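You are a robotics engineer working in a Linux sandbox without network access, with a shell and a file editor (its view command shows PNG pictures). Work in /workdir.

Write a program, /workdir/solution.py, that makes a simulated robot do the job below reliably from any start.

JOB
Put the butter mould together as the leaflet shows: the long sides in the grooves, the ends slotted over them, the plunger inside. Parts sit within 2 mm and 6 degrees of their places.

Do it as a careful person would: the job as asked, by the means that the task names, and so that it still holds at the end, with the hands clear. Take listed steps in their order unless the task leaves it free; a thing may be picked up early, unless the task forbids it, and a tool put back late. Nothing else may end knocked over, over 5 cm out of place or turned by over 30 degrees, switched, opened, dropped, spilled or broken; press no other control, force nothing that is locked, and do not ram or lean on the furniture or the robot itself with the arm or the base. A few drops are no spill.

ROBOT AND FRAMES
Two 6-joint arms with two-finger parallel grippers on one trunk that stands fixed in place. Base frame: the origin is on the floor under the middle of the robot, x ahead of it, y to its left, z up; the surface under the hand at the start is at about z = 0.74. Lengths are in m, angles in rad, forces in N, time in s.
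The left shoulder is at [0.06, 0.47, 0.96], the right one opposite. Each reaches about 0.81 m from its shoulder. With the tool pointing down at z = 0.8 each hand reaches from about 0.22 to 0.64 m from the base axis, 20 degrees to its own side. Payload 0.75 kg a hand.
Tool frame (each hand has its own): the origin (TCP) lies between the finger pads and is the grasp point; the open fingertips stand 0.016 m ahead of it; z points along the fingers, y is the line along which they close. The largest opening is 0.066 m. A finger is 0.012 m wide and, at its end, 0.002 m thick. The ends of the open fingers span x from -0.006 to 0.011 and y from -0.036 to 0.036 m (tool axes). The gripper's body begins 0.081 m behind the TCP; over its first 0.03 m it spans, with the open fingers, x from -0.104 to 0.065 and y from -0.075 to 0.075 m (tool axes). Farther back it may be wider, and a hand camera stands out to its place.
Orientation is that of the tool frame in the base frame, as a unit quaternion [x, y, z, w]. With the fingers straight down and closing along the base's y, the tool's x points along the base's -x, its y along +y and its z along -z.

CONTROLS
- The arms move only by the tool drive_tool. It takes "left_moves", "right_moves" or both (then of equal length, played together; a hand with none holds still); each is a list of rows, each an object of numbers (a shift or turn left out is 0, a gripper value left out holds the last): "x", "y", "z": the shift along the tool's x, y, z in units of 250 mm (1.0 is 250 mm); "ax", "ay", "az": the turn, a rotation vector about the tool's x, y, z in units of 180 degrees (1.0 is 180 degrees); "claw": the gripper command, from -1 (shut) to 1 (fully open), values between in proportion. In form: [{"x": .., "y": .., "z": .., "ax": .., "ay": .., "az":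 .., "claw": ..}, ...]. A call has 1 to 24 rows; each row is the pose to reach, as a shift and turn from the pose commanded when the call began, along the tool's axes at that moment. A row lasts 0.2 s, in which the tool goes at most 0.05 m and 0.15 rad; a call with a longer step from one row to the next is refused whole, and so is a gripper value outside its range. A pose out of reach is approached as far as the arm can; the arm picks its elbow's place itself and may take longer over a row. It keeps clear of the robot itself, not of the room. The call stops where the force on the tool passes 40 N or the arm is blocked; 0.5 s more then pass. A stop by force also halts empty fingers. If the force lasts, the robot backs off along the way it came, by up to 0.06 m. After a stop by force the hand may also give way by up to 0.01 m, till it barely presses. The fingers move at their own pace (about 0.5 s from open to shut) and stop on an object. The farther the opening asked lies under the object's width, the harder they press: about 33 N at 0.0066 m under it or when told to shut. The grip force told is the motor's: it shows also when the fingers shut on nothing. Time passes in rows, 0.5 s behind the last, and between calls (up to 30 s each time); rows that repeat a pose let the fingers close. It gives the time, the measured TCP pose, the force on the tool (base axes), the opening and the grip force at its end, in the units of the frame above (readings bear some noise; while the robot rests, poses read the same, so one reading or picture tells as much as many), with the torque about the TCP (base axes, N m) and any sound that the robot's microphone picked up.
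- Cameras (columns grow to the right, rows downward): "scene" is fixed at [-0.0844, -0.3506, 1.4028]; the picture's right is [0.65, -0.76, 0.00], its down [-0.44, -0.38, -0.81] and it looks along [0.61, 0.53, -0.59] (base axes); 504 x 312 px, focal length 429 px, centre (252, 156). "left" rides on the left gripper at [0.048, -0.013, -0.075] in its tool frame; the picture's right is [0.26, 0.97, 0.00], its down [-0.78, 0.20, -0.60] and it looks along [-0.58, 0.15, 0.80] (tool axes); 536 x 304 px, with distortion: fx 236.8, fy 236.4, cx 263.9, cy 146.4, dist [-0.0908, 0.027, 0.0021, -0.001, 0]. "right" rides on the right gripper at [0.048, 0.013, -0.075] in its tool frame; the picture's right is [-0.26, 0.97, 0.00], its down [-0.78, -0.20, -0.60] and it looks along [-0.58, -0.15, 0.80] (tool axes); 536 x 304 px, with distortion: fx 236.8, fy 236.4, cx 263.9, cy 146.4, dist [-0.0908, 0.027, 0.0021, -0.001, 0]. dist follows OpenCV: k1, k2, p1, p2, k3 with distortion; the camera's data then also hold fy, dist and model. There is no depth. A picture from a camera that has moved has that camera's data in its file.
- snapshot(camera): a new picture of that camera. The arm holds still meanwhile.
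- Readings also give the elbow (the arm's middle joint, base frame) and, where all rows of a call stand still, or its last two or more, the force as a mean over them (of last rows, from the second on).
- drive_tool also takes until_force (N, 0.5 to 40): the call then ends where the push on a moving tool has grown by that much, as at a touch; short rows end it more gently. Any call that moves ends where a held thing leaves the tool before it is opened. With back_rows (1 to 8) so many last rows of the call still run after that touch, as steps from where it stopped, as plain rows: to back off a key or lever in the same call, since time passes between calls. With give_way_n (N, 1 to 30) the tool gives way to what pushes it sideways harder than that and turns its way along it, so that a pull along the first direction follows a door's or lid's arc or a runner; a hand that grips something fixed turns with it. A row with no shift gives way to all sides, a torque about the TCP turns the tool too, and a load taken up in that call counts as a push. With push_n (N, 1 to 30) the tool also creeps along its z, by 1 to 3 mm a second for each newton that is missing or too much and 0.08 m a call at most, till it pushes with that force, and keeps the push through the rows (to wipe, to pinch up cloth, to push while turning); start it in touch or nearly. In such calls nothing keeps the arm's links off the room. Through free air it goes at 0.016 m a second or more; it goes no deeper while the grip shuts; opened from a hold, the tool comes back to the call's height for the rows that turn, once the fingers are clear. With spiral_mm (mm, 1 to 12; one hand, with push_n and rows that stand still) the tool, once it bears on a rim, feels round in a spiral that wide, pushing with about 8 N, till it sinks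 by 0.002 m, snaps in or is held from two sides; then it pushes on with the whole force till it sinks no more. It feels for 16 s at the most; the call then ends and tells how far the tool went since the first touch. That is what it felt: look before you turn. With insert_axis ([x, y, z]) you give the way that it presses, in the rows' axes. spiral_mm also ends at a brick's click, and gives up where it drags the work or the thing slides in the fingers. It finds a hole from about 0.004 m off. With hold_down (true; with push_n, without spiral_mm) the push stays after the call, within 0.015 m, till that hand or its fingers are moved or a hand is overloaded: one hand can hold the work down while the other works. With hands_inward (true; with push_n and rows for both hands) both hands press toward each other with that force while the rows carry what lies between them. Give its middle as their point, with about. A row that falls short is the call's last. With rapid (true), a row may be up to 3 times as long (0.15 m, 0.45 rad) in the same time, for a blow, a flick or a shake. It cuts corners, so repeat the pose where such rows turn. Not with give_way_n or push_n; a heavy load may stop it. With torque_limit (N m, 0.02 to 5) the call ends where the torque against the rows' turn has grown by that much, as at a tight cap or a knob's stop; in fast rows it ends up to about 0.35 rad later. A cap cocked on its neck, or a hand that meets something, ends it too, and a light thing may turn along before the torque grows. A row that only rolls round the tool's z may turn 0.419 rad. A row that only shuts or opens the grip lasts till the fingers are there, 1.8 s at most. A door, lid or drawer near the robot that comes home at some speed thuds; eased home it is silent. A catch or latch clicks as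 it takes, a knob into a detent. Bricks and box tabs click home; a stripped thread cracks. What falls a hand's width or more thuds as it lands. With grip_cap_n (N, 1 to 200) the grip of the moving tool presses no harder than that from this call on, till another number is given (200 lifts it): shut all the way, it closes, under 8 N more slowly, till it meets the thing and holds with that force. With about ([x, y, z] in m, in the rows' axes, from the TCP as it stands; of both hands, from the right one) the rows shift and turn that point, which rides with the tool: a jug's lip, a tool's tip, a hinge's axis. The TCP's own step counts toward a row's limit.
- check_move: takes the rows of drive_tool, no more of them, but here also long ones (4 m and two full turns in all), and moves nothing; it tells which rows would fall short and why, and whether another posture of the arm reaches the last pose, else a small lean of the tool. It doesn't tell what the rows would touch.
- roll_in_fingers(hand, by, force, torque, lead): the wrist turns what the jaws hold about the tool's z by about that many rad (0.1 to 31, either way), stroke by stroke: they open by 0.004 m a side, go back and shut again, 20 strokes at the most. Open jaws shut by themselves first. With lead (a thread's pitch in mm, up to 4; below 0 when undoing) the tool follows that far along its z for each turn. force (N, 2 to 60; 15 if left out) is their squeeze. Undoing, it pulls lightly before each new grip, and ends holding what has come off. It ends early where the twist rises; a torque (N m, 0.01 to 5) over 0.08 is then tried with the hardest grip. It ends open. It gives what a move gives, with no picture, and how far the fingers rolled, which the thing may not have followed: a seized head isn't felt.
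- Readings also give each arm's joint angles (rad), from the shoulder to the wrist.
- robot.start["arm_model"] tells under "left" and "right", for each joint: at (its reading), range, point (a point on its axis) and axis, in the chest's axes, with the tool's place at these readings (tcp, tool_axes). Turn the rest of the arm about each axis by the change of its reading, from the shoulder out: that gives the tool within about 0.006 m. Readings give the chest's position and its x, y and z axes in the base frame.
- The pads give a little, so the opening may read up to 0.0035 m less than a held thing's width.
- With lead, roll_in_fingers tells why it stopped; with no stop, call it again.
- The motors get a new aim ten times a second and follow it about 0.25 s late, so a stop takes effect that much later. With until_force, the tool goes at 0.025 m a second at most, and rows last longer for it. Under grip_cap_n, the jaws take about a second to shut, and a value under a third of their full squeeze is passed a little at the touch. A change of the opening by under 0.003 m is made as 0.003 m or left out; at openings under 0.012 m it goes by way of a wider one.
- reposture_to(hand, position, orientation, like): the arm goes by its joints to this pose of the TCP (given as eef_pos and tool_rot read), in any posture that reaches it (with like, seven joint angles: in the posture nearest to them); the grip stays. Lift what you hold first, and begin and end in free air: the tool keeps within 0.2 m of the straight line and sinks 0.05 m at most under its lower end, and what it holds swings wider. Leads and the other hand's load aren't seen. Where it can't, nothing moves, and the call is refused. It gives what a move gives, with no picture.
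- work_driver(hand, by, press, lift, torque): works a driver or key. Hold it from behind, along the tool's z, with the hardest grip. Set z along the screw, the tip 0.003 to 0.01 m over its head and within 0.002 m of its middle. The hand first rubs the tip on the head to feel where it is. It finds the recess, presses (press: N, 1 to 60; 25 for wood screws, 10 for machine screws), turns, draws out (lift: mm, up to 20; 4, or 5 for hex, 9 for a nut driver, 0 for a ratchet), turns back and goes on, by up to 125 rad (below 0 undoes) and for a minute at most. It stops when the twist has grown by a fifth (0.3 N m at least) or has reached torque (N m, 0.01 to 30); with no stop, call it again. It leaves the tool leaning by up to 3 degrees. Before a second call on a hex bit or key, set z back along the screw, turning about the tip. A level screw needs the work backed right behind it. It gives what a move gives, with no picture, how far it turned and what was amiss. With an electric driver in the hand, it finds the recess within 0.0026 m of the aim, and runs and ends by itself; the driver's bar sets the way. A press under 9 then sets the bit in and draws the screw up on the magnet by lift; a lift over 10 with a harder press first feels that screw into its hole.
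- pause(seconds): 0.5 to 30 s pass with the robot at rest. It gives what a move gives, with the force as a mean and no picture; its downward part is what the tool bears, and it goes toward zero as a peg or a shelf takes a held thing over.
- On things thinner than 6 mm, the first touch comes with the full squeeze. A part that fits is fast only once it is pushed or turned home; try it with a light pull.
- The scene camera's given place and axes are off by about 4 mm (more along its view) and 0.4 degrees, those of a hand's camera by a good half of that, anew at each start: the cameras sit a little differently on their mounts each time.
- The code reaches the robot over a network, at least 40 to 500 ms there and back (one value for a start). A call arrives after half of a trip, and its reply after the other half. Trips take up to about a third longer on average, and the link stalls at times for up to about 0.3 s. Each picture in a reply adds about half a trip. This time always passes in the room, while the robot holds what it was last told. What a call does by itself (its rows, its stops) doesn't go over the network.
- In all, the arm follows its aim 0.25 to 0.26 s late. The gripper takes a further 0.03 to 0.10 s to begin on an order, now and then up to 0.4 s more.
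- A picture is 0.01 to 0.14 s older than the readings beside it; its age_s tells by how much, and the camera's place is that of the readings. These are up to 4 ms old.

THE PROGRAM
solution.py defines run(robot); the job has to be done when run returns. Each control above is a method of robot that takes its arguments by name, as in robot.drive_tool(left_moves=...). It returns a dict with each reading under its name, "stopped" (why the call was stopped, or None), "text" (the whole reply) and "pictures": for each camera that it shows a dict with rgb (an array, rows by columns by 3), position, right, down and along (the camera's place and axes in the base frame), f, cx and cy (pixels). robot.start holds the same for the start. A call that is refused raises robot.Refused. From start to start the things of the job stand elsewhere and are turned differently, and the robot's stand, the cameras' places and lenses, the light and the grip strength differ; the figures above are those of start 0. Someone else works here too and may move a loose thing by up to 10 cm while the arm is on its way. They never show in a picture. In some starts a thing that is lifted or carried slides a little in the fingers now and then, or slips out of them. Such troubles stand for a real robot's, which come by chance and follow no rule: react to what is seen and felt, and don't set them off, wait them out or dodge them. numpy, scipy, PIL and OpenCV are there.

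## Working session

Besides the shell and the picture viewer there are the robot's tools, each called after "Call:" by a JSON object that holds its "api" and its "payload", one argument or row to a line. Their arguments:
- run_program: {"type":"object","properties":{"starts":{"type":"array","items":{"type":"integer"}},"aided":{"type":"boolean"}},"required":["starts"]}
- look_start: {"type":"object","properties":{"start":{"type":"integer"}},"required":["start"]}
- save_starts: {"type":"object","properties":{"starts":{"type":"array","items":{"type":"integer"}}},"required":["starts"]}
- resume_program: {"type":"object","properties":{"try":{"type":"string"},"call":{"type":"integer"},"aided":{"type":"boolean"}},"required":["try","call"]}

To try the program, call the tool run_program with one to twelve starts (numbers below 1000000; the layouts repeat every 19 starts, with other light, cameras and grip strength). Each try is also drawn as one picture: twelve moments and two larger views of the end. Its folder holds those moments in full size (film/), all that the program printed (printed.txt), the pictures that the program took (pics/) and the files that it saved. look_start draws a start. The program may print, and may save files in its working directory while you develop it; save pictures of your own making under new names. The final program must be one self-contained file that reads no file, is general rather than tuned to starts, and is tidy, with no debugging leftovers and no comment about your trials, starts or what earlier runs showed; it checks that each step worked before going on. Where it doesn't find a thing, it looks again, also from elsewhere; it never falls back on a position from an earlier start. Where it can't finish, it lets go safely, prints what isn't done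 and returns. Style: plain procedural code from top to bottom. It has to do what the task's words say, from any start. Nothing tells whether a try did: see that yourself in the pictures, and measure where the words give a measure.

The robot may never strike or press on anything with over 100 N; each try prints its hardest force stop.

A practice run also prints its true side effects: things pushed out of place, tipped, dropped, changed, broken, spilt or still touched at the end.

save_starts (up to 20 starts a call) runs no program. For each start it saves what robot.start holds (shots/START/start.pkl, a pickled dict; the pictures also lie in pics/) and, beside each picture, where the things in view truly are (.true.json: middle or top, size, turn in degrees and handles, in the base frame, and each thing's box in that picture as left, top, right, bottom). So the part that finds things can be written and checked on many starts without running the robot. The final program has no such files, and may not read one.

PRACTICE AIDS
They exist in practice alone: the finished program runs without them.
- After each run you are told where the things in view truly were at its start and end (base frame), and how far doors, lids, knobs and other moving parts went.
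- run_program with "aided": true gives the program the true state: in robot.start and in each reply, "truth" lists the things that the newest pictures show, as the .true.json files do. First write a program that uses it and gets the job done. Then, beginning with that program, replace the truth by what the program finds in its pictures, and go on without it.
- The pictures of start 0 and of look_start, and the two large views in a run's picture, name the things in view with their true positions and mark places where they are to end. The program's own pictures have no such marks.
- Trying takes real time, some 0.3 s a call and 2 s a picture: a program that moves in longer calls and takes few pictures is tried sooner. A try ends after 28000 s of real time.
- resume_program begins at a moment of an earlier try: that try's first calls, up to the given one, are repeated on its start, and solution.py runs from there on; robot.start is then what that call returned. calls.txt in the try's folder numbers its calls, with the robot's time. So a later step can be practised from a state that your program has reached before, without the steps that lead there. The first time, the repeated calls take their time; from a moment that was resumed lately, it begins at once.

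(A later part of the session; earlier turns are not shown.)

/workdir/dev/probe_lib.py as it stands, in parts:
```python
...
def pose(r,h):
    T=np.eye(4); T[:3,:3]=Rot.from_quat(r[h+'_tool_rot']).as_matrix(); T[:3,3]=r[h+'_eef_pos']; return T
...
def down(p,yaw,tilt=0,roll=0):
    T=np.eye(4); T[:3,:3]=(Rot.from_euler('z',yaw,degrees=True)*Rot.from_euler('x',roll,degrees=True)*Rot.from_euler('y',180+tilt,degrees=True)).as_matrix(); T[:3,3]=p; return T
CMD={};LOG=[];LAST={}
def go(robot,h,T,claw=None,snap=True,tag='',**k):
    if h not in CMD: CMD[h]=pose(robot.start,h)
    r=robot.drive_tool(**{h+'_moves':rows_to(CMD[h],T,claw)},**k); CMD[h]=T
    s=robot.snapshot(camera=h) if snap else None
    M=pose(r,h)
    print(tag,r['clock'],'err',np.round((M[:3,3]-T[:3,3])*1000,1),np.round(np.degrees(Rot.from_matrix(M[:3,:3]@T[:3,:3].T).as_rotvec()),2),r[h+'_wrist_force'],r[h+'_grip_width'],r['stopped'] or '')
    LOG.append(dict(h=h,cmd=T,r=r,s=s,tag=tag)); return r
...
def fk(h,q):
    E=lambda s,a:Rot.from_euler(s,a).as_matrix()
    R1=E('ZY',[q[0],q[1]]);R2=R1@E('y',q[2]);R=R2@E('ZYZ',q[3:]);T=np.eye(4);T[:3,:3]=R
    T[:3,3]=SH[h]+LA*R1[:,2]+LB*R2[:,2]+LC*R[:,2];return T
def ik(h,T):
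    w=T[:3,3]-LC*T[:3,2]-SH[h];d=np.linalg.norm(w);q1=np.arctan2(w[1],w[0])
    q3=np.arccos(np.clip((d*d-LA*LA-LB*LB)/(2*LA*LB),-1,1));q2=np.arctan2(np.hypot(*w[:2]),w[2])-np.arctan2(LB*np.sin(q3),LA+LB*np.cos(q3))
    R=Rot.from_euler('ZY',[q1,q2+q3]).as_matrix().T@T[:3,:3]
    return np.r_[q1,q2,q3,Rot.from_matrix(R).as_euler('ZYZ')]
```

View /workdir/dev/z1.png

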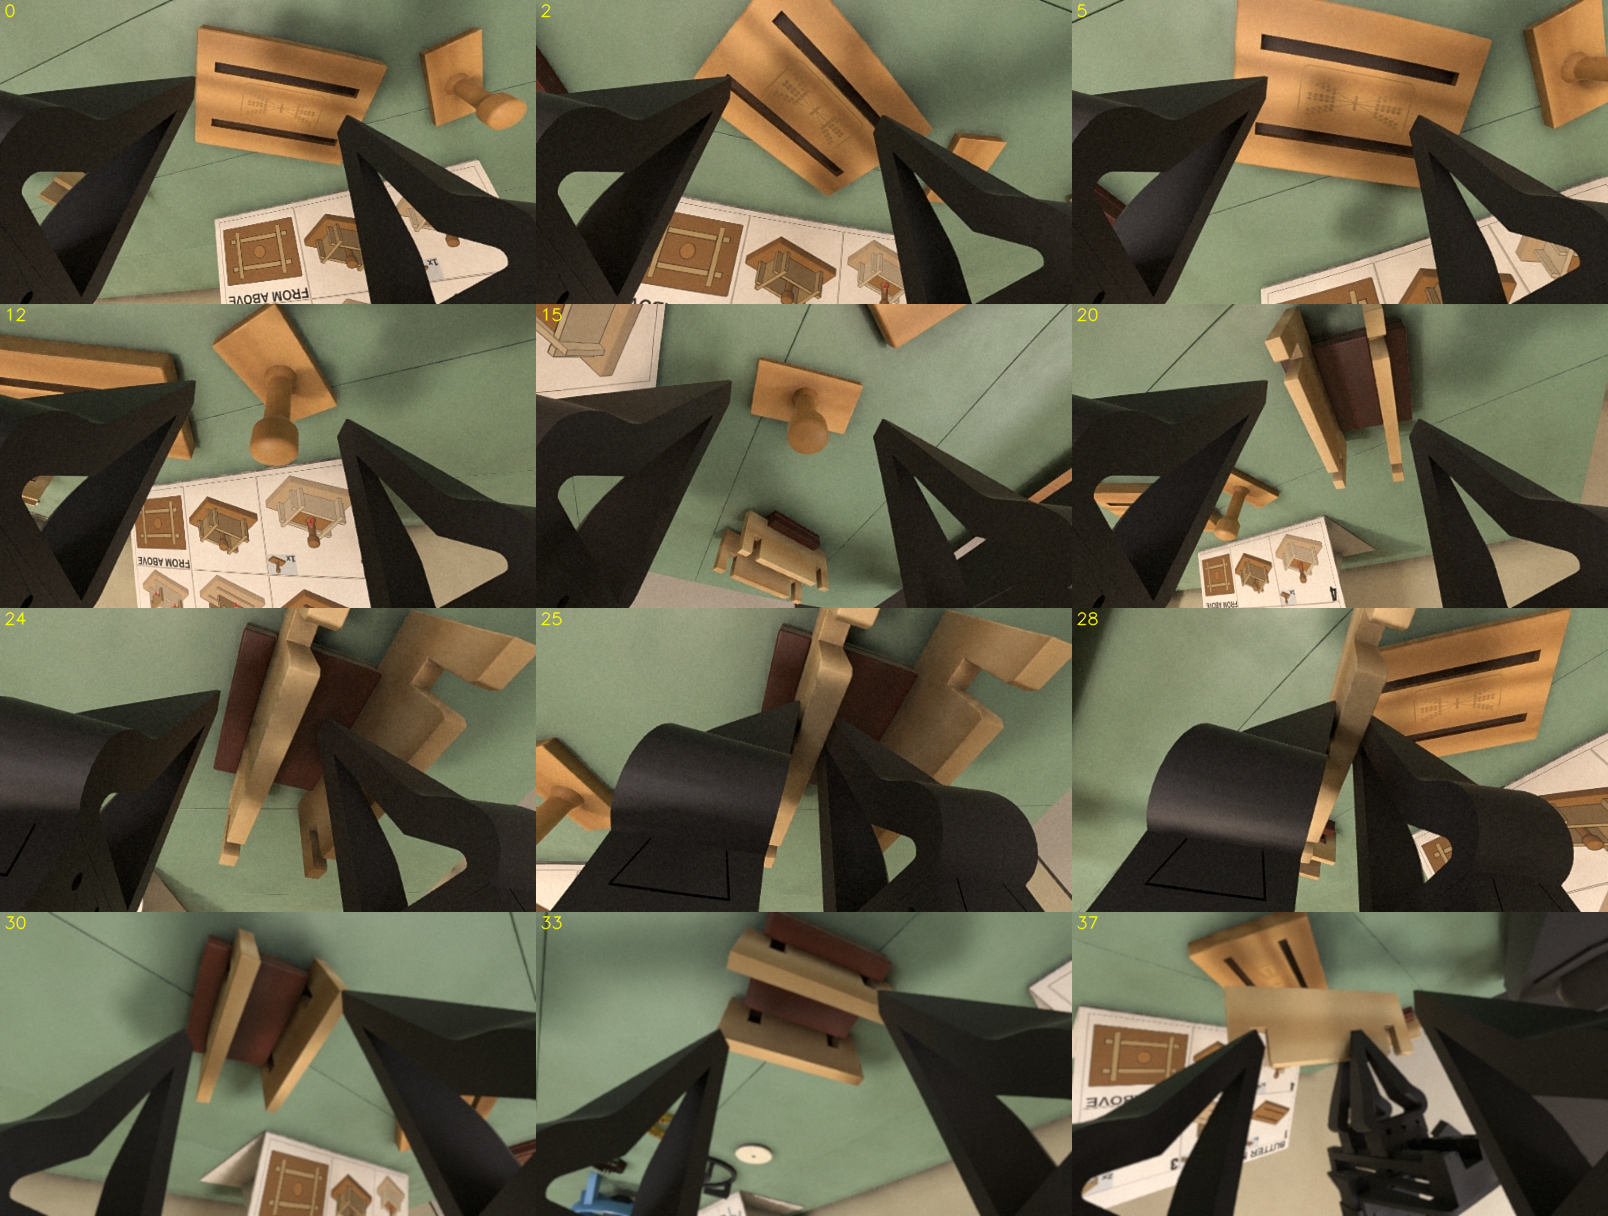

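```bash
cd /workdir && cat solution.py | tail -25; python - <<'E'
import sys;sys.path.insert(0,'dev')
from probe_lib import *
np.set_printoptions(linewidth=220,suppress=True,precision=1)
st,L=pickle.load(open('runs/006_start2/log.pkl','rb'))
for j in range(6):
    E=[l for l in L if l['tag']==f'j{j}']
    a=np.array([ik('left',l['cmd']) for l in E]);q=np.array([ik('left',pose(l['r'],'left')) for l in E])
    print(j,'cmd',(a[:,j]-a[0,j])*1e3);print('   q ',(q[:,j]-a[0,j])*1e3)
print(L[-1]['r']['text'])
E
```

```text
SH={'left':np.array([.06,.47,.96]),'right':np.array([.06,-.47,.96])};LA,LB,LC=.30594,.3,.2
def fk(h,q):
    E=lambda s,a:Rot.from_euler(s,a).as_matrix()
    R1=E('ZY',[q[0],q[1]]);R2=R1@E('y',q[2]);R=R2@E('ZYZ',q[3:]);T=np.eye(4);T[:3,:3]=R
    T[:3,3]=SH[h]+LA*R1[:,2]+LB*R2[:,2]+LC*R[:,2];return T
def ik(h,T):
    w=T[:3,3]-LC*T[:3,2]-SH[h];d=np.linalg.norm(w);q1=np.arctan2(w[1],w[0])
    q3=np.arccos(np.clip((d*d-LA*LA-LB*LB)/(2*LA*LB),-1,1));q2=np.arctan2(np.hypot(*w[:2]),w[2])-np.arctan2(LB*np.sin(q3),LA+LB*np.cos(q3))
    R=Rot.from_euler('ZY',[q1,q2+q3]).as_matrix().T@T[:3,:3]
    return np.r_[q1,q2,q3,Rot.from_matrix(R).as_euler('ZYZ')]
def run(robot):
    b=things(robot,'base')[0]; c=np.array(b['centre'])
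    for h,p in (('left',[.3,.42,.85]),('right',[.36,-.3,.85])):
        go(robot,h,down(p+np.array([0,0,.1]),0),snap=False)
        for cl in (1,.7,.4,.1,-.2,-.5,-.72,-1):
            go(robot,h,down(p,0,-20),claw=cl,tag='finger')
        go(robot,h,down(p+np.array([0,0,.1]),0),claw=1,snap=False)
    yaw=(b['yaw']+35+90)%180-90-35
    go(robot,'left',down([c[0]-.01,c[1]+.01,.9],yaw),snap=False)
    T=down([c[0]-.01,c[1]+.01,.84],yaw);go(robot,'left',T,tag='home');q0=ik('left',T)
    for j,(s,n) in enumerate([(.002,8),(.004,8),(.004,8),(.006,6),(.006,6),(.006,6)]):
        for k in list(range(1,n))+list(range(n,-n,-1))+list(range(-n,1,2)):
            q=q0.copy();q[j]+=k*s
            go(robot,'left',fk('left',q),tag=f'j{j}')
    save(robot)
0 cmd [  0.   2.   4.   6.   8.  10.  12.  14.  12.  10.   8.   6.   4.   2.   0.  -2.  -4.  -6.  -8. -10. -12. -14. -16. -18. -14. -10.  -6.  -2.]
   q  [  2.9   2.2   2.8   2.6   2.7   5.6   8.5   8.8   8.8   9.    9.2   9.2   9.    6.9   5.4   2.3   1.6  -0.5  -1.5  -4.2  -6.3  -9.7 -10.5 -12.9 -12.9 -12.9 -12.7  -9.4]
1 cmd [  0.   4.   8.  12.  16.  20.  24.  28.  24.  20.  16.  12.   8.   4.   0.  -4.  -8. -12. -16. -20. -24. -28. -32. -36. -28. -20. -12.  -4.]
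   q  [ 1.3  4.8  8.5 13.3 17.  19.1 25.2 29.4 29.6 30.1 29.2 28.6 29.7 27.6 28.4 29.2 22.6 18.6 18.2 18.3  7.5  4.5 -3.7 -4.  -7.4 -8.1 -8.  -5.4]
2 cmd [  0.   4.   8.  12.  16.  20.  24.  28.  24.  20.  16.  12.   8.   4.   0.  -4.  -8. -12. -16. -20. -24. -28. -32. -36. -28. -20. -12.  -4.]
   q  [-10.6 -13.7  -8.6  -8.   -4.6   2.1   5.1   4.3   5.1   0.2   1.   -2.6  -2.8  -3.  -14.  -14.9 -23.2 -24.6 -32.6 -33.  -33.8 -34.3 -38.  -46.7 -43.8 -38.  -27.5 -26. ]
3 cmd [  0.   6.  12.  18.  24.  30.  24.  18.  12.   6.   0.  -6. -12. -18. -24. -30. -36. -42. -30. -18.  -6.]
   q  [ -9.3   1.2   1.2   9.1  11.1  20.9  20.9  14.3   9.7   1.2  -5.3  -9.9 -13.9 -18.5 -27.  -33.5 -38.1 -42.1 -41.4 -29.6 -15.8]
4 cmd [  0.   6.  12.  18.  24.  30.  24.  18.  12.   6.   0.  -6. -12. -18. -24. -30. -36. -42. -30. -18.  -6.]
   q  [  7.2  16.5  15.6  20.7  33.3  35.2  38.2  31.9  26.9  24.1  21.4   8.7   3.4   3.5  -3.9 -10.7 -17.6 -24.6 -18.  -15.5   2.2]
5 cmd [  0.   6.  12.  18.  24.  30.  24.  18.  12.   6.   0.  -6. -12. -18. -24. -30. -36. -42. -30. -18.  -6.]
   q  [ -4.1  -2.1   5.8   5.8  17.4  17.3  17.3  17.4  17.3  12.7  12.4   2.6   2.7  -7.7 -21.2 -21.3 -25.  -38.8 -36.7 -19.6  -8.2]
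clock: 155.7
left_eef_pos: [0.512, 0.1574, 0.8373]
left_tool_rot: [0.274, 0.962, -0.003, -0.004]
left_wrist_force: [-1.6, 2.3, 0.4]
left_moment: [-0.04, -0.01, 0.09]
left_grip_width: 0.0659
left_finger_force: 0.0
left_joint angles: [0.602, 0.831, 0.0, 1.014, 0.009, 1.304, 0.045]
left_elbow: [0.2761, 0.322, 1.1179]
right_eef_pos: [0.3579, -0.2994, 0.9494]
right_tool_rot: [0.0, 1.0, 0.005, -0.004]
right_wrist_force: [0.4, -0.8, 0.6]
right_moment: [0.01, 0.05, 0.0]
right_grip_width: 0.0659
right_finger_force: 0.0
right_joint angles: [0.511, 0.016, 0.0, 1.93, 0.016, 1.199, 0.506]
right_elbow: [0.116, -0.4382, 1.259]
left joints allow a turn about the tool's z of: [2.967, -2.967]
chest position: [0.0001, 0.0002, 0.9601]
chest axes: [[1.0, 0.0, 0.0], [0.0, 1.0, 0.0], [0.0, 0.0, 1.0]]
```

```bash
cd /workdir && cat dev/probe_lib.py > solution.py && cat >> solution.py <<'E'

def path(robot,h,Ts,**k):
    rows=[]
    for T in Ts:
        D=np.linalg.inv(CMD[h])@T; a=Rot.from_matrix(D[:3,:3]).as_rotvec()/np.pi; p=D[:3,3]/.25
        rows.append({k:float(v) for k,v in zip('x y z ax ay az'.split(),np.r_[p,a])})
    r=robot.drive_tool(**{h+'_moves':rows},**k);CMD[h]=Ts[-1];return r
def run(robot):
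    np.set_printoptions(linewidth=200,suppress=True,precision=2)
    rng=np.random.default_rng(0);h='left'
    go(robot,h,down([.42,.2,.95],20),snap=False)
    go(robot,h,down([.42,.2,.87],20),snap=False)
    off=np.array([20,-60,30,30,30,30])*1e-3
    for name in ('up','upslow','joint','jointslow','jointfast','dither','dither2','ditherup'):
        E=[];Q=[]
        for t in range(10):
            T=down(np.array([.42,.2,.85])+rng.uniform(-.003,.003,3)*[1,1,.2],20+rng.uniform(-1,1));q=ik(h,T)
            U=T.copy();U[2,3]+=.03
            def mix(s): V=T.copy();V[2,3]+=.03*s;return V
            if name=='up': Ts=[U,U,U,mix(.5),T]
            if name=='upslow': Ts=[U,U,U]+[mix(s) for s in np.linspace(1,0,9)[1:]]
            if name=='joint': Ts=[fk(h,q+off*s) for s in(.5,1,1,1,.66,.33,0)]
            if name=='jointfast': Ts=[fk(h,q+off*s) for s in(.5,1,1,1,0)]
            if name=='jointslow': Ts=[fk(h,q+off*s) for s in(.5,1,1,1)+tuple(np.linspace(1,0,13)[1:])]
            A=np.array([12,30,22,20,20,20])*1e-3
            if name=='dither': Ts=[fk(h,q+A*(-1)**i*(1-i/23)) for i in range(24)]
            if name=='dither2': Ts=[fk(h,q+A*(-1)**(i//2)*(1-i/23)) for i in range(24)]
            if name=='ditherup': Ts=[fk(h,q+A*(-1)**i*(1-i/11)) for i in range(12)]
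            r=path(robot,h,Ts);M=pose(r,h)
            E.append(np.r_[(M[:3,3]-T[:3,3])*1e3,np.degrees(Rot.from_matrix(M[:3,:3]@T[:3,:3].T).as_rotvec())]);Q.append((ik(h,M)-q)*1e3)
        print(name,'mean',np.mean(E[1:],0),'std',np.std(E[1:],0),'q',np.mean(Q[1:],0),np.std(Q[1:],0))
E
```

```text
(no output)
```

Call:
{"api": "run_program", "payload": {
  "starts": [0,2]
}}

```text
start 0: the program crashed; ended at 127 s after 53 calls; force stops 0; side effects: none; picture: runs/007_start0/film.png
truly, at the start (base frame, m): butter mould base middle [0.474, 0.153, 0.751], turned -119.0 degrees; long mould side middle [0.455, 0.6, 0.778], turned -18.0 degrees; short mould end middle [0.51, -0.124, 0.774], turned 18.0 degrees; long mould side middle [0.438, 0.547, 0.778], turned -18.0 degrees; short mould end middle [0.528, -0.177, 0.774], turned 18.0 degrees; butter mould plunger middle [0.509, 0.345, 0.783], turned 11.0 degrees; draining block middle [0.519, -0.151, 0.75], turned -72.0 degrees; leaflet middle [0.748, 0.189, 0.873], turned -88.0 degrees; enamel burner cap middle [0.64, -0.42, 0.744], turned -90.0 degrees; knurled brass nut middle [0.46, -0.55, 0.746], turned -90.0 degrees; draining block middle [0.446, 0.573, 0.75], turned -108.0 degrees
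truly, at the end (base frame, m): butter mould base middle [0.474, 0.153, 0.751], turned -119.0 degrees; long mould side middle [0.455, 0.6, 0.778], turned -18.0 degrees; short mould end middle [0.51, -0.124, 0.774], turned 18.0 degrees; long mould side middle [0.438, 0.547, 0.778], turned -18.0 degrees; short mould end middle [0.528, -0.177, 0.774], turned 18.0 degrees; butter mould plunger middle [0.509, 0.345, 0.783], turned 11.0 degrees; draining block middle [0.519, -0.151, 0.75], turned -72.0 degrees; leaflet middle [0.748, 0.189, 0.873], turned -88.0 degrees; draining block middle [0.446, 0.573, 0.75], turned -108.0 degrees; enamel burner cap middle [0.64, -0.42, 0.744], turned -90.0 degrees; knurled brass nut middle [0.46, -0.55, 0.746], turned -90.0 degrees
 1.4 err [-2.8  0.6  0.4] [ 0.07  0.25 -0.77] [-3.5, 3.7, -0.7] 0.066 
 2.8 err [ 1.9 -2.5  5.7] [-0.39 -0.42 -0.55] [0.2, -1.2, 1.9] 0.066 
up mean [ 2.23 -2.33  5.7  -0.39 -0.41 -0.13] std [0.87 1.28 0.24 0.05 0.06 0.22] q [ -0.61  -5.73 -11.88  -1.47   7.83   2.41] [3.62 1.25 2.42 1.24 2.17 5.81]
upslow mean [ 2.2  -2.55  5.47 -0.44 -0.44  0.01] std [0.77 0.98 0.31 0.11 0.12 0.23] q [ -0.92  -5.63 -11.22  -1.76   6.11  -0.23] [2.72 1.67 3.25 0.77 4.3  4.84]
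joint mean [-0.92  2.54  1.56  0.18  0.1  -0.3 ] std [0.25 0.26 0.41 0.13 0.08 0.1 ] q [ 2.66 -7.2   6.42  1.7   3.98  7.  ] [0.99 1.51 1.83 2.18 2.28 2.5 ]
jointslow mean [-0.54  2.58  1.57  0.21 -0.   -0.05] std [0.33 0.23 0.14 0.12 0.15 0.1 ] q [ 2.59 -7.02  6.11  3.36  3.03  1.84] [1.09 1.75 2.65 2.1  3.68 2.66]
jointfast mean [-1.12  2.83  1.46  0.33  0.12 -0.31] std [0.3  0.27 0.51 0.12 0.09 0.11] q [ 2.1  -6.88  6.29  3.79  5.73  5.7 ] [0.89 1.58 2.09 1.7  3.02 2.7 ]
Traceback (most recent call last):
  File "solution.py", line 70, in run
    r=path(robot,h,Ts);M=pose(r,h)
  File "solution.py", line 48, in path
    r=robot.drive_tool(**{h+'_moves':rows},**k);CMD[h]=Ts[-1];return r
Refused: row 2 steps farther than a row can; nothing moved

start 2: the program crashed; ended at 119 s after 53 calls; force stops 0; side effects: none; picture: runs/007_start2/film.png
truly, at the start (base frame, m): butter mould base middle [0.522, 0.15, 0.751], turned 148.0 degrees; long mould side middle [0.453, 0.587, 0.778], turned -23.0 degrees; short mould end middle [0.446, -0.133, 0.774], turned 9.0 degrees; long mould side middle [0.431, 0.536, 0.778], turned -23.0 degrees; short mould end middle [0.454, -0.189, 0.774], turned 9.0 degrees; butter mould plunger middle [0.568, 0.37, 0.783], turned -179.0 degrees; draining block middle [0.45, -0.161, 0.75], turned -81.0 degrees
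truly, at the end (base frame, m): butter mould base middle [0.522, 0.15, 0.751], turned 148.0 degrees; long mould side middle [0.453, 0.587, 0.778], turned -23.0 degrees; short mould end middle [0.446, -0.133, 0.774], turned 9.0 degrees; long mould side middle [0.431, 0.536, 0.778], turned -23.0 degrees; short mould end middle [0.454, -0.189, 0.774], turned 9.0 degrees; butter mould plunger middle [0.568, 0.37, 0.783], turned -179.0 degrees; draining block middle [0.442, 0.561, 0.75], turned -113.0 degrees; draining block middle [0.45, -0.161, 0.75], turned -81.0 degrees; leaflet middle [0.789, 0.119, 0.873], turned -98.0 degrees
 1.6 err [-3.8  1.1  0.8] [ 0.17  0.38 -0.77] [-4.2, 3.5, -1.0] 0.0659 
 2.7 err [ 0.4 -3.3  5.8] [-0.64 -0.35 -0.42] [0.0, -1.0, 1.0] 0.0659 
up mean [ 1.79 -3.61  6.02 -0.68 -0.39 -0.12] std [0.98 1.64 0.3  0.05 0.1  0.38] q [ -1.61  -6.63 -11.53  -6.23   5.59   3.6 ] [3.8  2.53 4.02 0.98 3.19 6.94]
upslow mean [ 1.65 -3.36  5.65 -0.6  -0.33 -0.08] std [1.19 1.07 0.41 0.11 0.08 0.25] q [ -1.56  -5.85 -11.52  -5.75   6.53   2.58] [3.06 1.41 2.76 2.31 2.33 2.87]
joint mean [-1.4   2.79  1.42  0.04  0.29 -0.14] std [0.39 0.32 0.34 0.12 0.1  0.08] q [ 4.23 -7.74  7.92 -2.89  4.31  8.16] [1.11 1.82 2.6  2.53 2.62 2.18]
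jointslow mean [-0.74  2.6   1.1   0.07  0.32 -0.12] std [0.16 0.22 0.28 0.08 0.05 0.16] q [ 4.7  -4.93  4.31 -2.68  5.91  8.17] [0.47 0.57 1.04 1.53 1.56 2.49]
jointfast mean [-1.43  2.72  0.96 -0.02  0.27 -0.2 ] std [0.31 0.56 0.6  0.12 0.12 0.14] q [ 4.34 -7.5   9.28 -3.56  1.76  9.61] [2.33 1.08 2.14 3.01 3.07 3.18]
Traceback (most recent call last):
  File "solution.py", line 70, in run
    r=path(robot,h,Ts);M=pose(r,h)
  File "solution.py", line 48, in path
    r=robot.drive_tool(**{h+'_moves':rows},**k);CMD[h]=Ts[-1];return r
Refused: row 2 steps farther than a row can; nothing moved
```

```bash
cd /workdir
python - <<'E'
import json,numpy as np
SH={'L':np.array([.06,.47,.96]),'R':np.array([.06,-.47,.96])}
def need(c,yaw,z,off,lim=.597):
    u=np.array([np.cos(yaw),np.sin(yaw),0]);o={}
    for h,s in SH.items():
        v=u*np.sign(u[:2]@(s[:2]-c[:2]));best=None
        for t in range(0,61,2):
            w=np.r_[c[:2],z]+v*(off+.2*np.sin(np.radians(t)))+[0,0,.2*np.cos(np.radians(t))]
            d=np.linalg.norm(w-s)
            if t==40: d40=d
            if d<lim and best is None: best=t
        o[h]='%s'%best if best is not None and best<=40 else 'x%.0f'%((d40-lim)*1e3)
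    return o['L']+'/'+o['R']
for s in range(19):
    t=json.load(open(f'shots/{s}/pics/000_scene.true.json'))['things']
    g=lambda k:[x for x in t if k in x['name']]
    f=lambda x:'(%.2f %.2f %4.0f)'%(*x['centre'][:2],x['yaw'])
    b=g('base')[0];p=g('plunger')[0];lf=g('leaflet')
    print(s,'base',f(b),'%.2f'%np.linalg.norm(np.array(b['centre'][:2])-SH['L'][:2]),'pl',f(p),'long',f(g('long')[0]),*[need(np.array(x['centre']),np.radians(x['yaw']),.8,.02) for x in g('long')],'end',f(g('short')[0]),*[need(np.array(x['centre']),np.radians(x['yaw']),.792,.025) for x in g('short')],f(lf[0]) if lf else '')
E
```

```text
0 base (0.47 0.15 -119) 0.52 pl (0.51 0.34   11) long (0.46 0.60  -18) 0/x547 0/x492 end (0.51 -0.12   18) x113/0 x169/0 (0.75 0.19  -88)
1 base (0.55 0.09  127) 0.62 pl (0.64 0.36   32) long (0.51 0.56    2) 0/x470 0/x417 end (0.60 -0.21  -30) x128/0 x154/0 
2 base (0.52 0.15  148) 0.56 pl (0.57 0.37 -179) long (0.45 0.59  -23) 0/x534 0/x478 end (0.45 -0.13    9) x73/0 x128/0 
3 base (0.46 0.11   48) 0.53 pl (0.59 0.42   -9) long (0.50 0.62   18) 0/x487 0/x441 end (0.66 -0.17  -39) x127/x21 x139/6 
4 base (0.51 0.12 -179) 0.57 pl (0.61 0.35 -101) long (0.57 0.56  -13) 0/x527 0/x471 end (0.61 -0.14  -13) x100/12 x140/0 
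5 base (0.54 0.16 -108) 0.57 pl (0.54 0.39    3) long (0.56 0.54   29) 0/x408 0/x374 end (0.60 -0.22  -13) x168/0 x210/0 
6 base (0.53 0.20 -125) 0.54 pl (0.48 0.46  157) long (0.45 0.67  -27) 0/x598 0/x541 end (0.46 0.01   -7) 0/12 14/0 (0.79 0.18  -84)
7 base (0.49 0.08  -16) 0.58 pl (0.51 0.23   -9) long (0.58 0.50   39) 0/x369 0/x346 end (0.56 -0.13   -7) x82/0 x127/0 
8 base (0.48 0.12 -153) 0.55 pl (0.46 0.49  179) long (0.54 0.70  -17) 0/x664 0/x608 end (0.62 -0.07   -2) x78/28 x122/14 
9 base (0.49 0.15   54) 0.53 pl (0.52 0.34  169) long (0.42 0.59   20) 0/x439 0/x392 end (0.54 -0.05  -24) 30/28 x1/0 (0.75 0.22  -92)
10 base (0.50 0.06 -146) 0.60 pl (0.54 0.37 -118) long (0.53 0.55  -23) 0/x531 0/x476 end (0.57 -0.19   27) x222/0 x278/0 
11 base (0.52 0.12 -150) 0.58 pl (0.55 0.36    3) long (0.53 0.54   15) 0/x430 0/x384 end (0.63 -0.07  -24) x46/x35 x71/26 (0.82 0.24  -89)
12 base (0.52 0.15   99) 0.56 pl (0.52 0.47 -138) long (0.47 0.69    6) 0/x581 0/x528 end (0.48 -0.04    7) 34/0 x46/0 
13 base (0.51 0.14  108) 0.56 pl (0.52 0.33  -73) long (0.57 0.56    3) 0/x488 0/x437 end (0.42 -0.09   20) x55/0 x110/0 
14 base (0.54 0.16  131) 0.57 pl (0.63 0.35   26) long (0.61 0.51  -20) 0/x510 0/x454 end (0.59 -0.15  -10) x106/2 x150/0 
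15 base (0.42 0.07 -113) 0.54 pl (0.58 0.30    8) long (0.71 0.48  -38) 14/x553 0/x497 end (0.65 -0.25  -27) x201/10 x229/0 
16 base (0.55 0.16   36) 0.58 pl (0.60 0.39  -37) long (0.53 0.57  -25) 0/x556 0/x500 end (0.52 -0.25   15) x225/0 x281/0 
17 base (0.53 0.19   21) 0.54 pl (0.61 0.45   87) long (0.46 0.58   40) 0/x398 0/x368 end (0.68 -0.19  -34) x160/x13 x177/12 
18 base (0.56 0.11  124) 0.61 pl (0.54 0.36  143) long (0.57 0.57  -31) 0/x556 0/x500 end (0.56 -0.15  -28) x64/0 x93/0 
```

```bash
cd /workdir && python - <<'E'
s=open('solution.py').read()
s=s[:s.index('def run(robot):')]
open('dev/probe_lib.py','w').write(s)
open('solution.py','w').write(s+'''
def run(robot):
    np.set_printoptions(linewidth=200,suppress=True,precision=1)
    for h,P in (('left',[(.35,.45,.87),(.5,.5,.87),(.45,.15,.87),(.45,.08,.87)]),('right',[(.4,-.3,.89),(.36,0,.87)])):
        T=down([.33,.4 if h=='left' else -.4,1.0],0)
        r=robot.reposture_to(hand=h,position=list(T[:3,3]),orientation=list(Rot.from_matrix(T[:3,:3]).as_quat()),like=None) if 0 else robot.reposture_to(hand=h,position=[float(x) for x in T[:3,3]],orientation=[float(x) for x in Rot.from_matrix(T[:3,:3]).as_quat()])
        print(h,r['clock'],r['stopped'],(ik(h,T)-ik(h,pose(r,h)))*1e3,r[h+'_joint angles']);CMD[h]=T
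        for p in P:
            T=down(np.array(p)+[0,0,.04],10);path(robot,h,[fk(h,ik(h,CMD[h])+(ik(h,T)-ik(h,CMD[h]))*i/16) for i in range(1,17)]);q=ik(h,down(p,10));o=[]
            for sg in(1,-1):
                off=sg*np.array([30,-70,50,40,40,40])*1e-3
                r=path(robot,h,[fk(h,q+off*s) for s in(.5,1,1,1)+tuple(np.linspace(1,0,9)[1:])]);o.append((q-ik(h,pose(r,h)))*1e3)
            print(p,'centre',(o[0]+o[1])/2,'band',(o[1]-o[0])/2*[1,-1,1,1,1,1])
        go(robot,h,down([.33,.4 if h=='left' else -.4,1.0],0),snap=False)
''')
E
python - <<'E'
import pickle,numpy as np
for s in (0,5,11):
    d=pickle.load(open(f'/workdir/shots/{s}/start.pkl','rb'));print(d['arm_model']['left'] if s==0 else '', d['chest position'])
E
```

```text
{'at': [0.72274, 0.21049, 0.0, 1.58005, -0.00052, 1.3727, 0.71785], 'range': [[-3.05433, 3.05433], [-1.81514, 1.22173], [0.0, 0.0], [0.03491, 3.10669], [-3.05433, 3.05433], [-1.8326, 2.19911], [-3.05433, 3.05433]], 'point': [[0.06, 0.47, -0.048], [0.06, 0.47, 0.0], [0.06, 0.47, 0.0], [0.1507, 0.39, 0.2809], [0.2971, 0.2609, 0.2373], [0.3703, 0.1963, 0.2155], [0.3686, 0.1979, 0.1108]], 'axis': [[0.0, 0.0, -1.0], [0.6615, 0.75, 0.0], [0.0, 0.0, 0.0], [0.6615, 0.75, 0.0], [-0.7319, 0.6456, 0.2181], [0.6616, 0.7499, 0.0006], [0.016, -0.0148, 0.9998]], 'slides': [False, False, False, False, False, False, False], 'tcp': [0.3671, 0.1993, 0.0158], 'tool_axes': [[-0.9999, 0.0042, 0.0153], [0.0044, 0.9999, 0.0148], [-0.0152, 0.0148, -0.9998]]} [0.0001, -0.0001, 0.96]
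 [0.0001, 0.0002, 0.9598]
 [-0.0001, 0.0001, 0.96]
```

Call:
{"api": "run_program", "payload": {
  "starts": [0,5,11],
  "aided": true
}}

```text
start 0: the program ran to its end; ended at 72 s after 22 calls; force stops 0; side effects: none; picture: runs/008_start0/film.png
truly, at the start (base frame, m): butter mould base middle [0.474, 0.153, 0.751], turned -119.0 degrees; long mould side middle [0.455, 0.6, 0.778], turned -18.0 degrees; short mould end middle [0.51, -0.124, 0.774], turned 18.0 degrees; long mould side middle [0.438, 0.547, 0.778], turned -18.0 degrees; short mould end middle [0.528, -0.177, 0.774], turned 18.0 degrees; butter mould plunger middle [0.509, 0.345, 0.783], turned 11.0 degrees; draining block middle [0.519, -0.151, 0.75], turned -72.0 degrees; leaflet middle [0.748, 0.189, 0.873], turned -88.0 degrees; enamel burner cap middle [0.64, -0.42, 0.744], turned -90.0 degrees; knurled brass nut middle [0.46, -0.55, 0.746], turned -90.0 degrees; draining block middle [0.446, 0.573, 0.75], turned -108.0 degrees
truly, at the end (base frame, m): butter mould base middle [0.474, 0.153, 0.751], turned -119.0 degrees; long mould side middle [0.455, 0.6, 0.778], turned -18.0 degrees; short mould end middle [0.51, -0.124, 0.774], turned 18.0 degrees; long mould side middle [0.438, 0.547, 0.778], turned -18.0 degrees; short mould end middle [0.528, -0.177, 0.774], turned 18.0 degrees; butter mould plunger middle [0.509, 0.345, 0.783], turned 11.0 degrees; new flame crown middle [0.5, -0.43, 0.747], turned -90.0 degrees; knurled brass nut middle [0.46, -0.55, 0.746], turned -90.0 degrees; draining block middle [0.446, 0.573, 0.75], turned -108.0 degrees; draining block middle [0.519, -0.151, 0.75], turned -72.0 degrees; pan support middle [0.6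, -0.56, 0.759], turned -90.0 degrees; enamel burner cap middle [0.64, -0.42, 0.744], turned -90.0 degrees
left 1.4 None [  7.2 -16.9   0.7  -3.1  -3.3  11.9] [0.26, -0.223, 0.0, 2.033, -0.002, 1.353, 0.262]
(0.35, 0.45, 0.87) centre [  3.3 -12.2  -7.3  -3.8  -0.2   5.5] band [3.8 6.8 6.1 2.  4.  4.5]
(0.5, 0.5, 0.87) centre [ -0.3 -17.4  -9.8   0.6   0.2  -0.9] band [ 3.7 11.1  6.5  2.4  3.7  2.5]
(0.45, 0.15, 0.87) centre [  0.7 -22.5  -9.2  -2.5   1.4   2.3] band [ 3.9 13.2  7.   2.4  2.6  8. ]
(0.45, 0.08, 0.87) centre [ -0.7 -25.9  -5.5  -1.5  -1.4  -2.7] band [ 4.1 14.3  7.3  3.5  1.6  3.4]
 45.8 err [ 0.1 -2.  -5.1] [0.3 0.7 0.2] [2.8, -0.9, 1.1] 0.066 
right 47.4 None [ -6.4 -20.2   1.8   0.7  -2.5  -6.6] [0.26, -0.222, 0.0, 2.032, -0.002, 1.353, 0.26]
(0.4, -0.3, 0.89) centre [ -1.9 -14.4 -12.1   2.6   5.1  -5.6] band [ 3.9 11.5  7.5  1.   0.5  3.3]
(0.36, 0, 0.87) centre [ -0.2 -24.3 -10.4   0.4  -0.3  -1.6] band [ 4.4 15.5  8.1  3.1  2.   4.8]
 71.5 err [ 0.   2.2 -5.9] [-0.3  0.8 -0.1] [2.5, 1.2, 0.6] 0.066

start 5: the program ran to its end; ended at 73 s after 22 calls; force stops 0; side effects: none; picture: runs/008_start5/film.png
truly, at the start (base frame, m): butter mould base middle [0.536, 0.156, 0.751], turned -108.0 degrees; long mould side middle [0.557, 0.538, 0.778], turned 29.0 degrees; short mould end middle [0.603, -0.221, 0.774], turned -13.0 degrees; long mould side middle [0.584, 0.489, 0.778], turned 29.0 degrees; short mould end middle [0.591, -0.276, 0.774], turned -13.0 degrees; butter mould plunger middle [0.535, 0.386, 0.783], turned 3.0 degrees; draining block middle [0.597, -0.249, 0.75], turned -103.0 degrees; new flame crown middle [0.55, -0.48, 0.747], turned -90.0 degrees; draining block middle [0.571, 0.513, 0.75],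 turned -61.0 degrees; enamel burner cap middle [0.69, -0.47, 0.744], turned -90.0 degrees; knurled brass nut middle [0.51, -0.6, 0.746], turned -90.0 degrees; pan support middle [0.65, -0.61, 0.759], turned -90.0 degrees
truly, at the end (base frame, m): butter mould base middle [0.536, 0.156, 0.751], turned -108.0 degrees; long mould side middle [0.557, 0.538, 0.778], turned 29.0 degrees; short mould end middle [0.603, -0.221, 0.774], turned -13.0 degrees; long mould side middle [0.584, 0.489, 0.778], turned 29.0 degrees; short mould end middle [0.591, -0.276, 0.774], turned -13.0 degrees; butter mould plunger middle [0.535, 0.386, 0.783], turned 3.0 degrees; new flame crown middle [0.55, -0.48, 0.747], turned -90.0 degrees; draining block middle [0.571, 0.513, 0.75], turned -61.0 degrees; draining block middle [0.597, -0.249, 0.75], turned -103.0 degrees; burnt flame crown middle [0.51, -0.69, 0.747], turned -90.0 degrees; enamel burner cap middle [0.69, -0.47, 0.744], turned -90.0 degrees
left 1.9 None [ -4.5 -17.5  -0.4   0.6  -0.5  -2.6] [0.248, -0.223, 0.0, 2.033, 0.002, 1.349, 0.25]
(0.35, 0.45, 0.87) centre [  0.  -10.4  -5.2  -2.6  -3.9  -1.6] band [ 2.5  6.1  7.3  3.7  0.2 -0.8]
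(0.5, 0.5, 0.87) centre [ -1.  -18.7  -7.6   1.7   1.3   0.9] band [ 6.5 10.4  6.1  1.4  3.3  8.8]
(0.45, 0.15, 0.87) centre [ -0.2 -20.1 -13.3   3.5   5.8   0.3] band [ 4.  13.5  6.4  3.9  2.1  6.6]
(0.45, 0.08, 0.87) centre [  1.3 -23.  -13.3   0.2   2.3  -0.1] band [ 3.8 16.   9.5  6.4  1.3  3.5]
 46.8 err [ 1.1 -2.  -5.3] [0.3 0.8 0.2] [3.2, -0.9, 0.8] 0.066 
right 48.4 None [ -5.1 -18.2   1.3  -0.7  -1.5  -0.9] [0.258, -0.223, 0.0, 2.032, 0.0, 1.353, 0.255]
(0.4, -0.3, 0.89) centre [ -1.3 -13.5 -10.7   0.7   1.3   0. ] band [ 3.2 11.8  8.7  3.7  2.9 -0.7]
(0.36, 0, 0.87) centre [  0.7 -24.1  -9.1  -1.   -1.6  -0.4] band [ 4.5 16.2 10.5  3.3  1.7  4.9]
 73.0 err [ 0.1  2.7 -4.2] [-0.3  0.7  0.1] [3.1, 1.0, 0.5] 0.066

start 11: the program ran to its end; ended at 78 s after 22 calls; force stops 0; side effects: none; picture: runs/008_start11/film.png
truly, at the start (base frame, m): butter mould base middle [0.52, 0.123, 0.751], turned -150.0 degrees; long mould side middle [0.534, 0.541, 0.778], turned 15.0 degrees; short mould end middle [0.631, -0.07, 0.774], turned -24.0 degrees; long mould side middle [0.549, 0.487, 0.778], turned 15.0 degrees; short mould end middle [0.608, -0.121, 0.774], turned -24.0 degrees; butter mould plunger middle [0.549, 0.365, 0.783], turned 3.0 degrees; draining block middle [0.62, -0.096, 0.75], turned -114.0 degrees; new flame crown middle [0.5, -0.43, 0.747], turned -90.0 degrees; enamel burner cap middle [0.64, -0.42, 0.744], turned -90.0 degrees; leaflet middle [0.816, 0.238, 0.873], turned -89.0 degrees; draining block middle [0.542, 0.514, 0.75], turned -75.0 degrees; knurled brass nut middle [0.46, -0.55, 0.746], turned -90.0 degrees
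truly, at the end (base frame, m): butter mould base middle [0.52, 0.123, 0.751], turned -150.0 degrees; long mould side middle [0.534, 0.541, 0.778], turned 15.0 degrees; short mould end middle [0.631, -0.07, 0.774], turned -24.0 degrees; long mould side middle [0.549, 0.487, 0.778], turned 15.0 degrees; short mould end middle [0.608, -0.121, 0.774], turned -24.0 degrees; butter mould plunger middle [0.549, 0.365, 0.783], turned 3.0 degrees; new flame crown middle [0.5, -0.43, 0.747], turned -90.0 degrees; knurled brass nut middle [0.46, -0.55, 0.746], turned -90.0 degrees; draining block middle [0.542, 0.514, 0.75], turned -75.0 degrees; burnt flame crown middle [0.46, -0.64, 0.747], turned -90.0 degrees; pan support middle [0.6, -0.56, 0.759], turned -90.0 degrees; enamel burner cap middle [0.64, -0.42, 0.744], turned -90.0 degrees
left 1.8 None [  4.4 -21.5   1.1  -0.2  -2.3   0.5] [0.257, -0.218, 0.0, 2.032, 0.002, 1.353, 0.253]
(0.35, 0.45, 0.87) centre [  3.3 -14.3  -5.   -4.2   1.6   5.7] band [5.8 7.3 5.8 2.5 2.8 4.2]
(0.5, 0.5, 0.87) centre [ -1.  -20.1  -8.2   1.7   0.3  -3.1] band [ 7.  13.2  7.9  1.5 -0.6  5.3]
(0.45, 0.15, 0.87) centre [  0.6 -21.  -10.5   0.4   1.2   0.2] band [ 5.4 11.6  4.6  3.9  4.9  6. ]
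(0.45, 0.08, 0.87) centre [  0.3 -22.1 -11.7   0.2  -0.3  -1. ] band [ 5.  14.4  6.8  2.1  3.5  9.5]
 49.3 err [ 0.9 -2.5 -6.3] [0.5 1.  0.1] [2.5, -2.2, -0.1] 0.066 
right 51.2 None [ -5.1 -19.5   1.5   2.6  -3.4  -9.7] [0.258, -0.222, 0.0, 2.032, -0.002, 1.353, 0.26]
(0.4, -0.3, 0.89) centre [  1.3 -18.3  -5.5  -1.3  -3.7   2.7] band [3.5 8.4 6.  5.1 5.1 5.8]
(0.36, 0, 0.87) centre [ -0.  -26.6  -6.6   0.5  -1.8   1.6] band [ 4.8 15.   7.6  3.1  2.   6.2]
 77.3 err [-0.1  1.9 -4.6] [-0.2  0.9 -0.1] [2.8, 0.1, 0.7] 0.066
```

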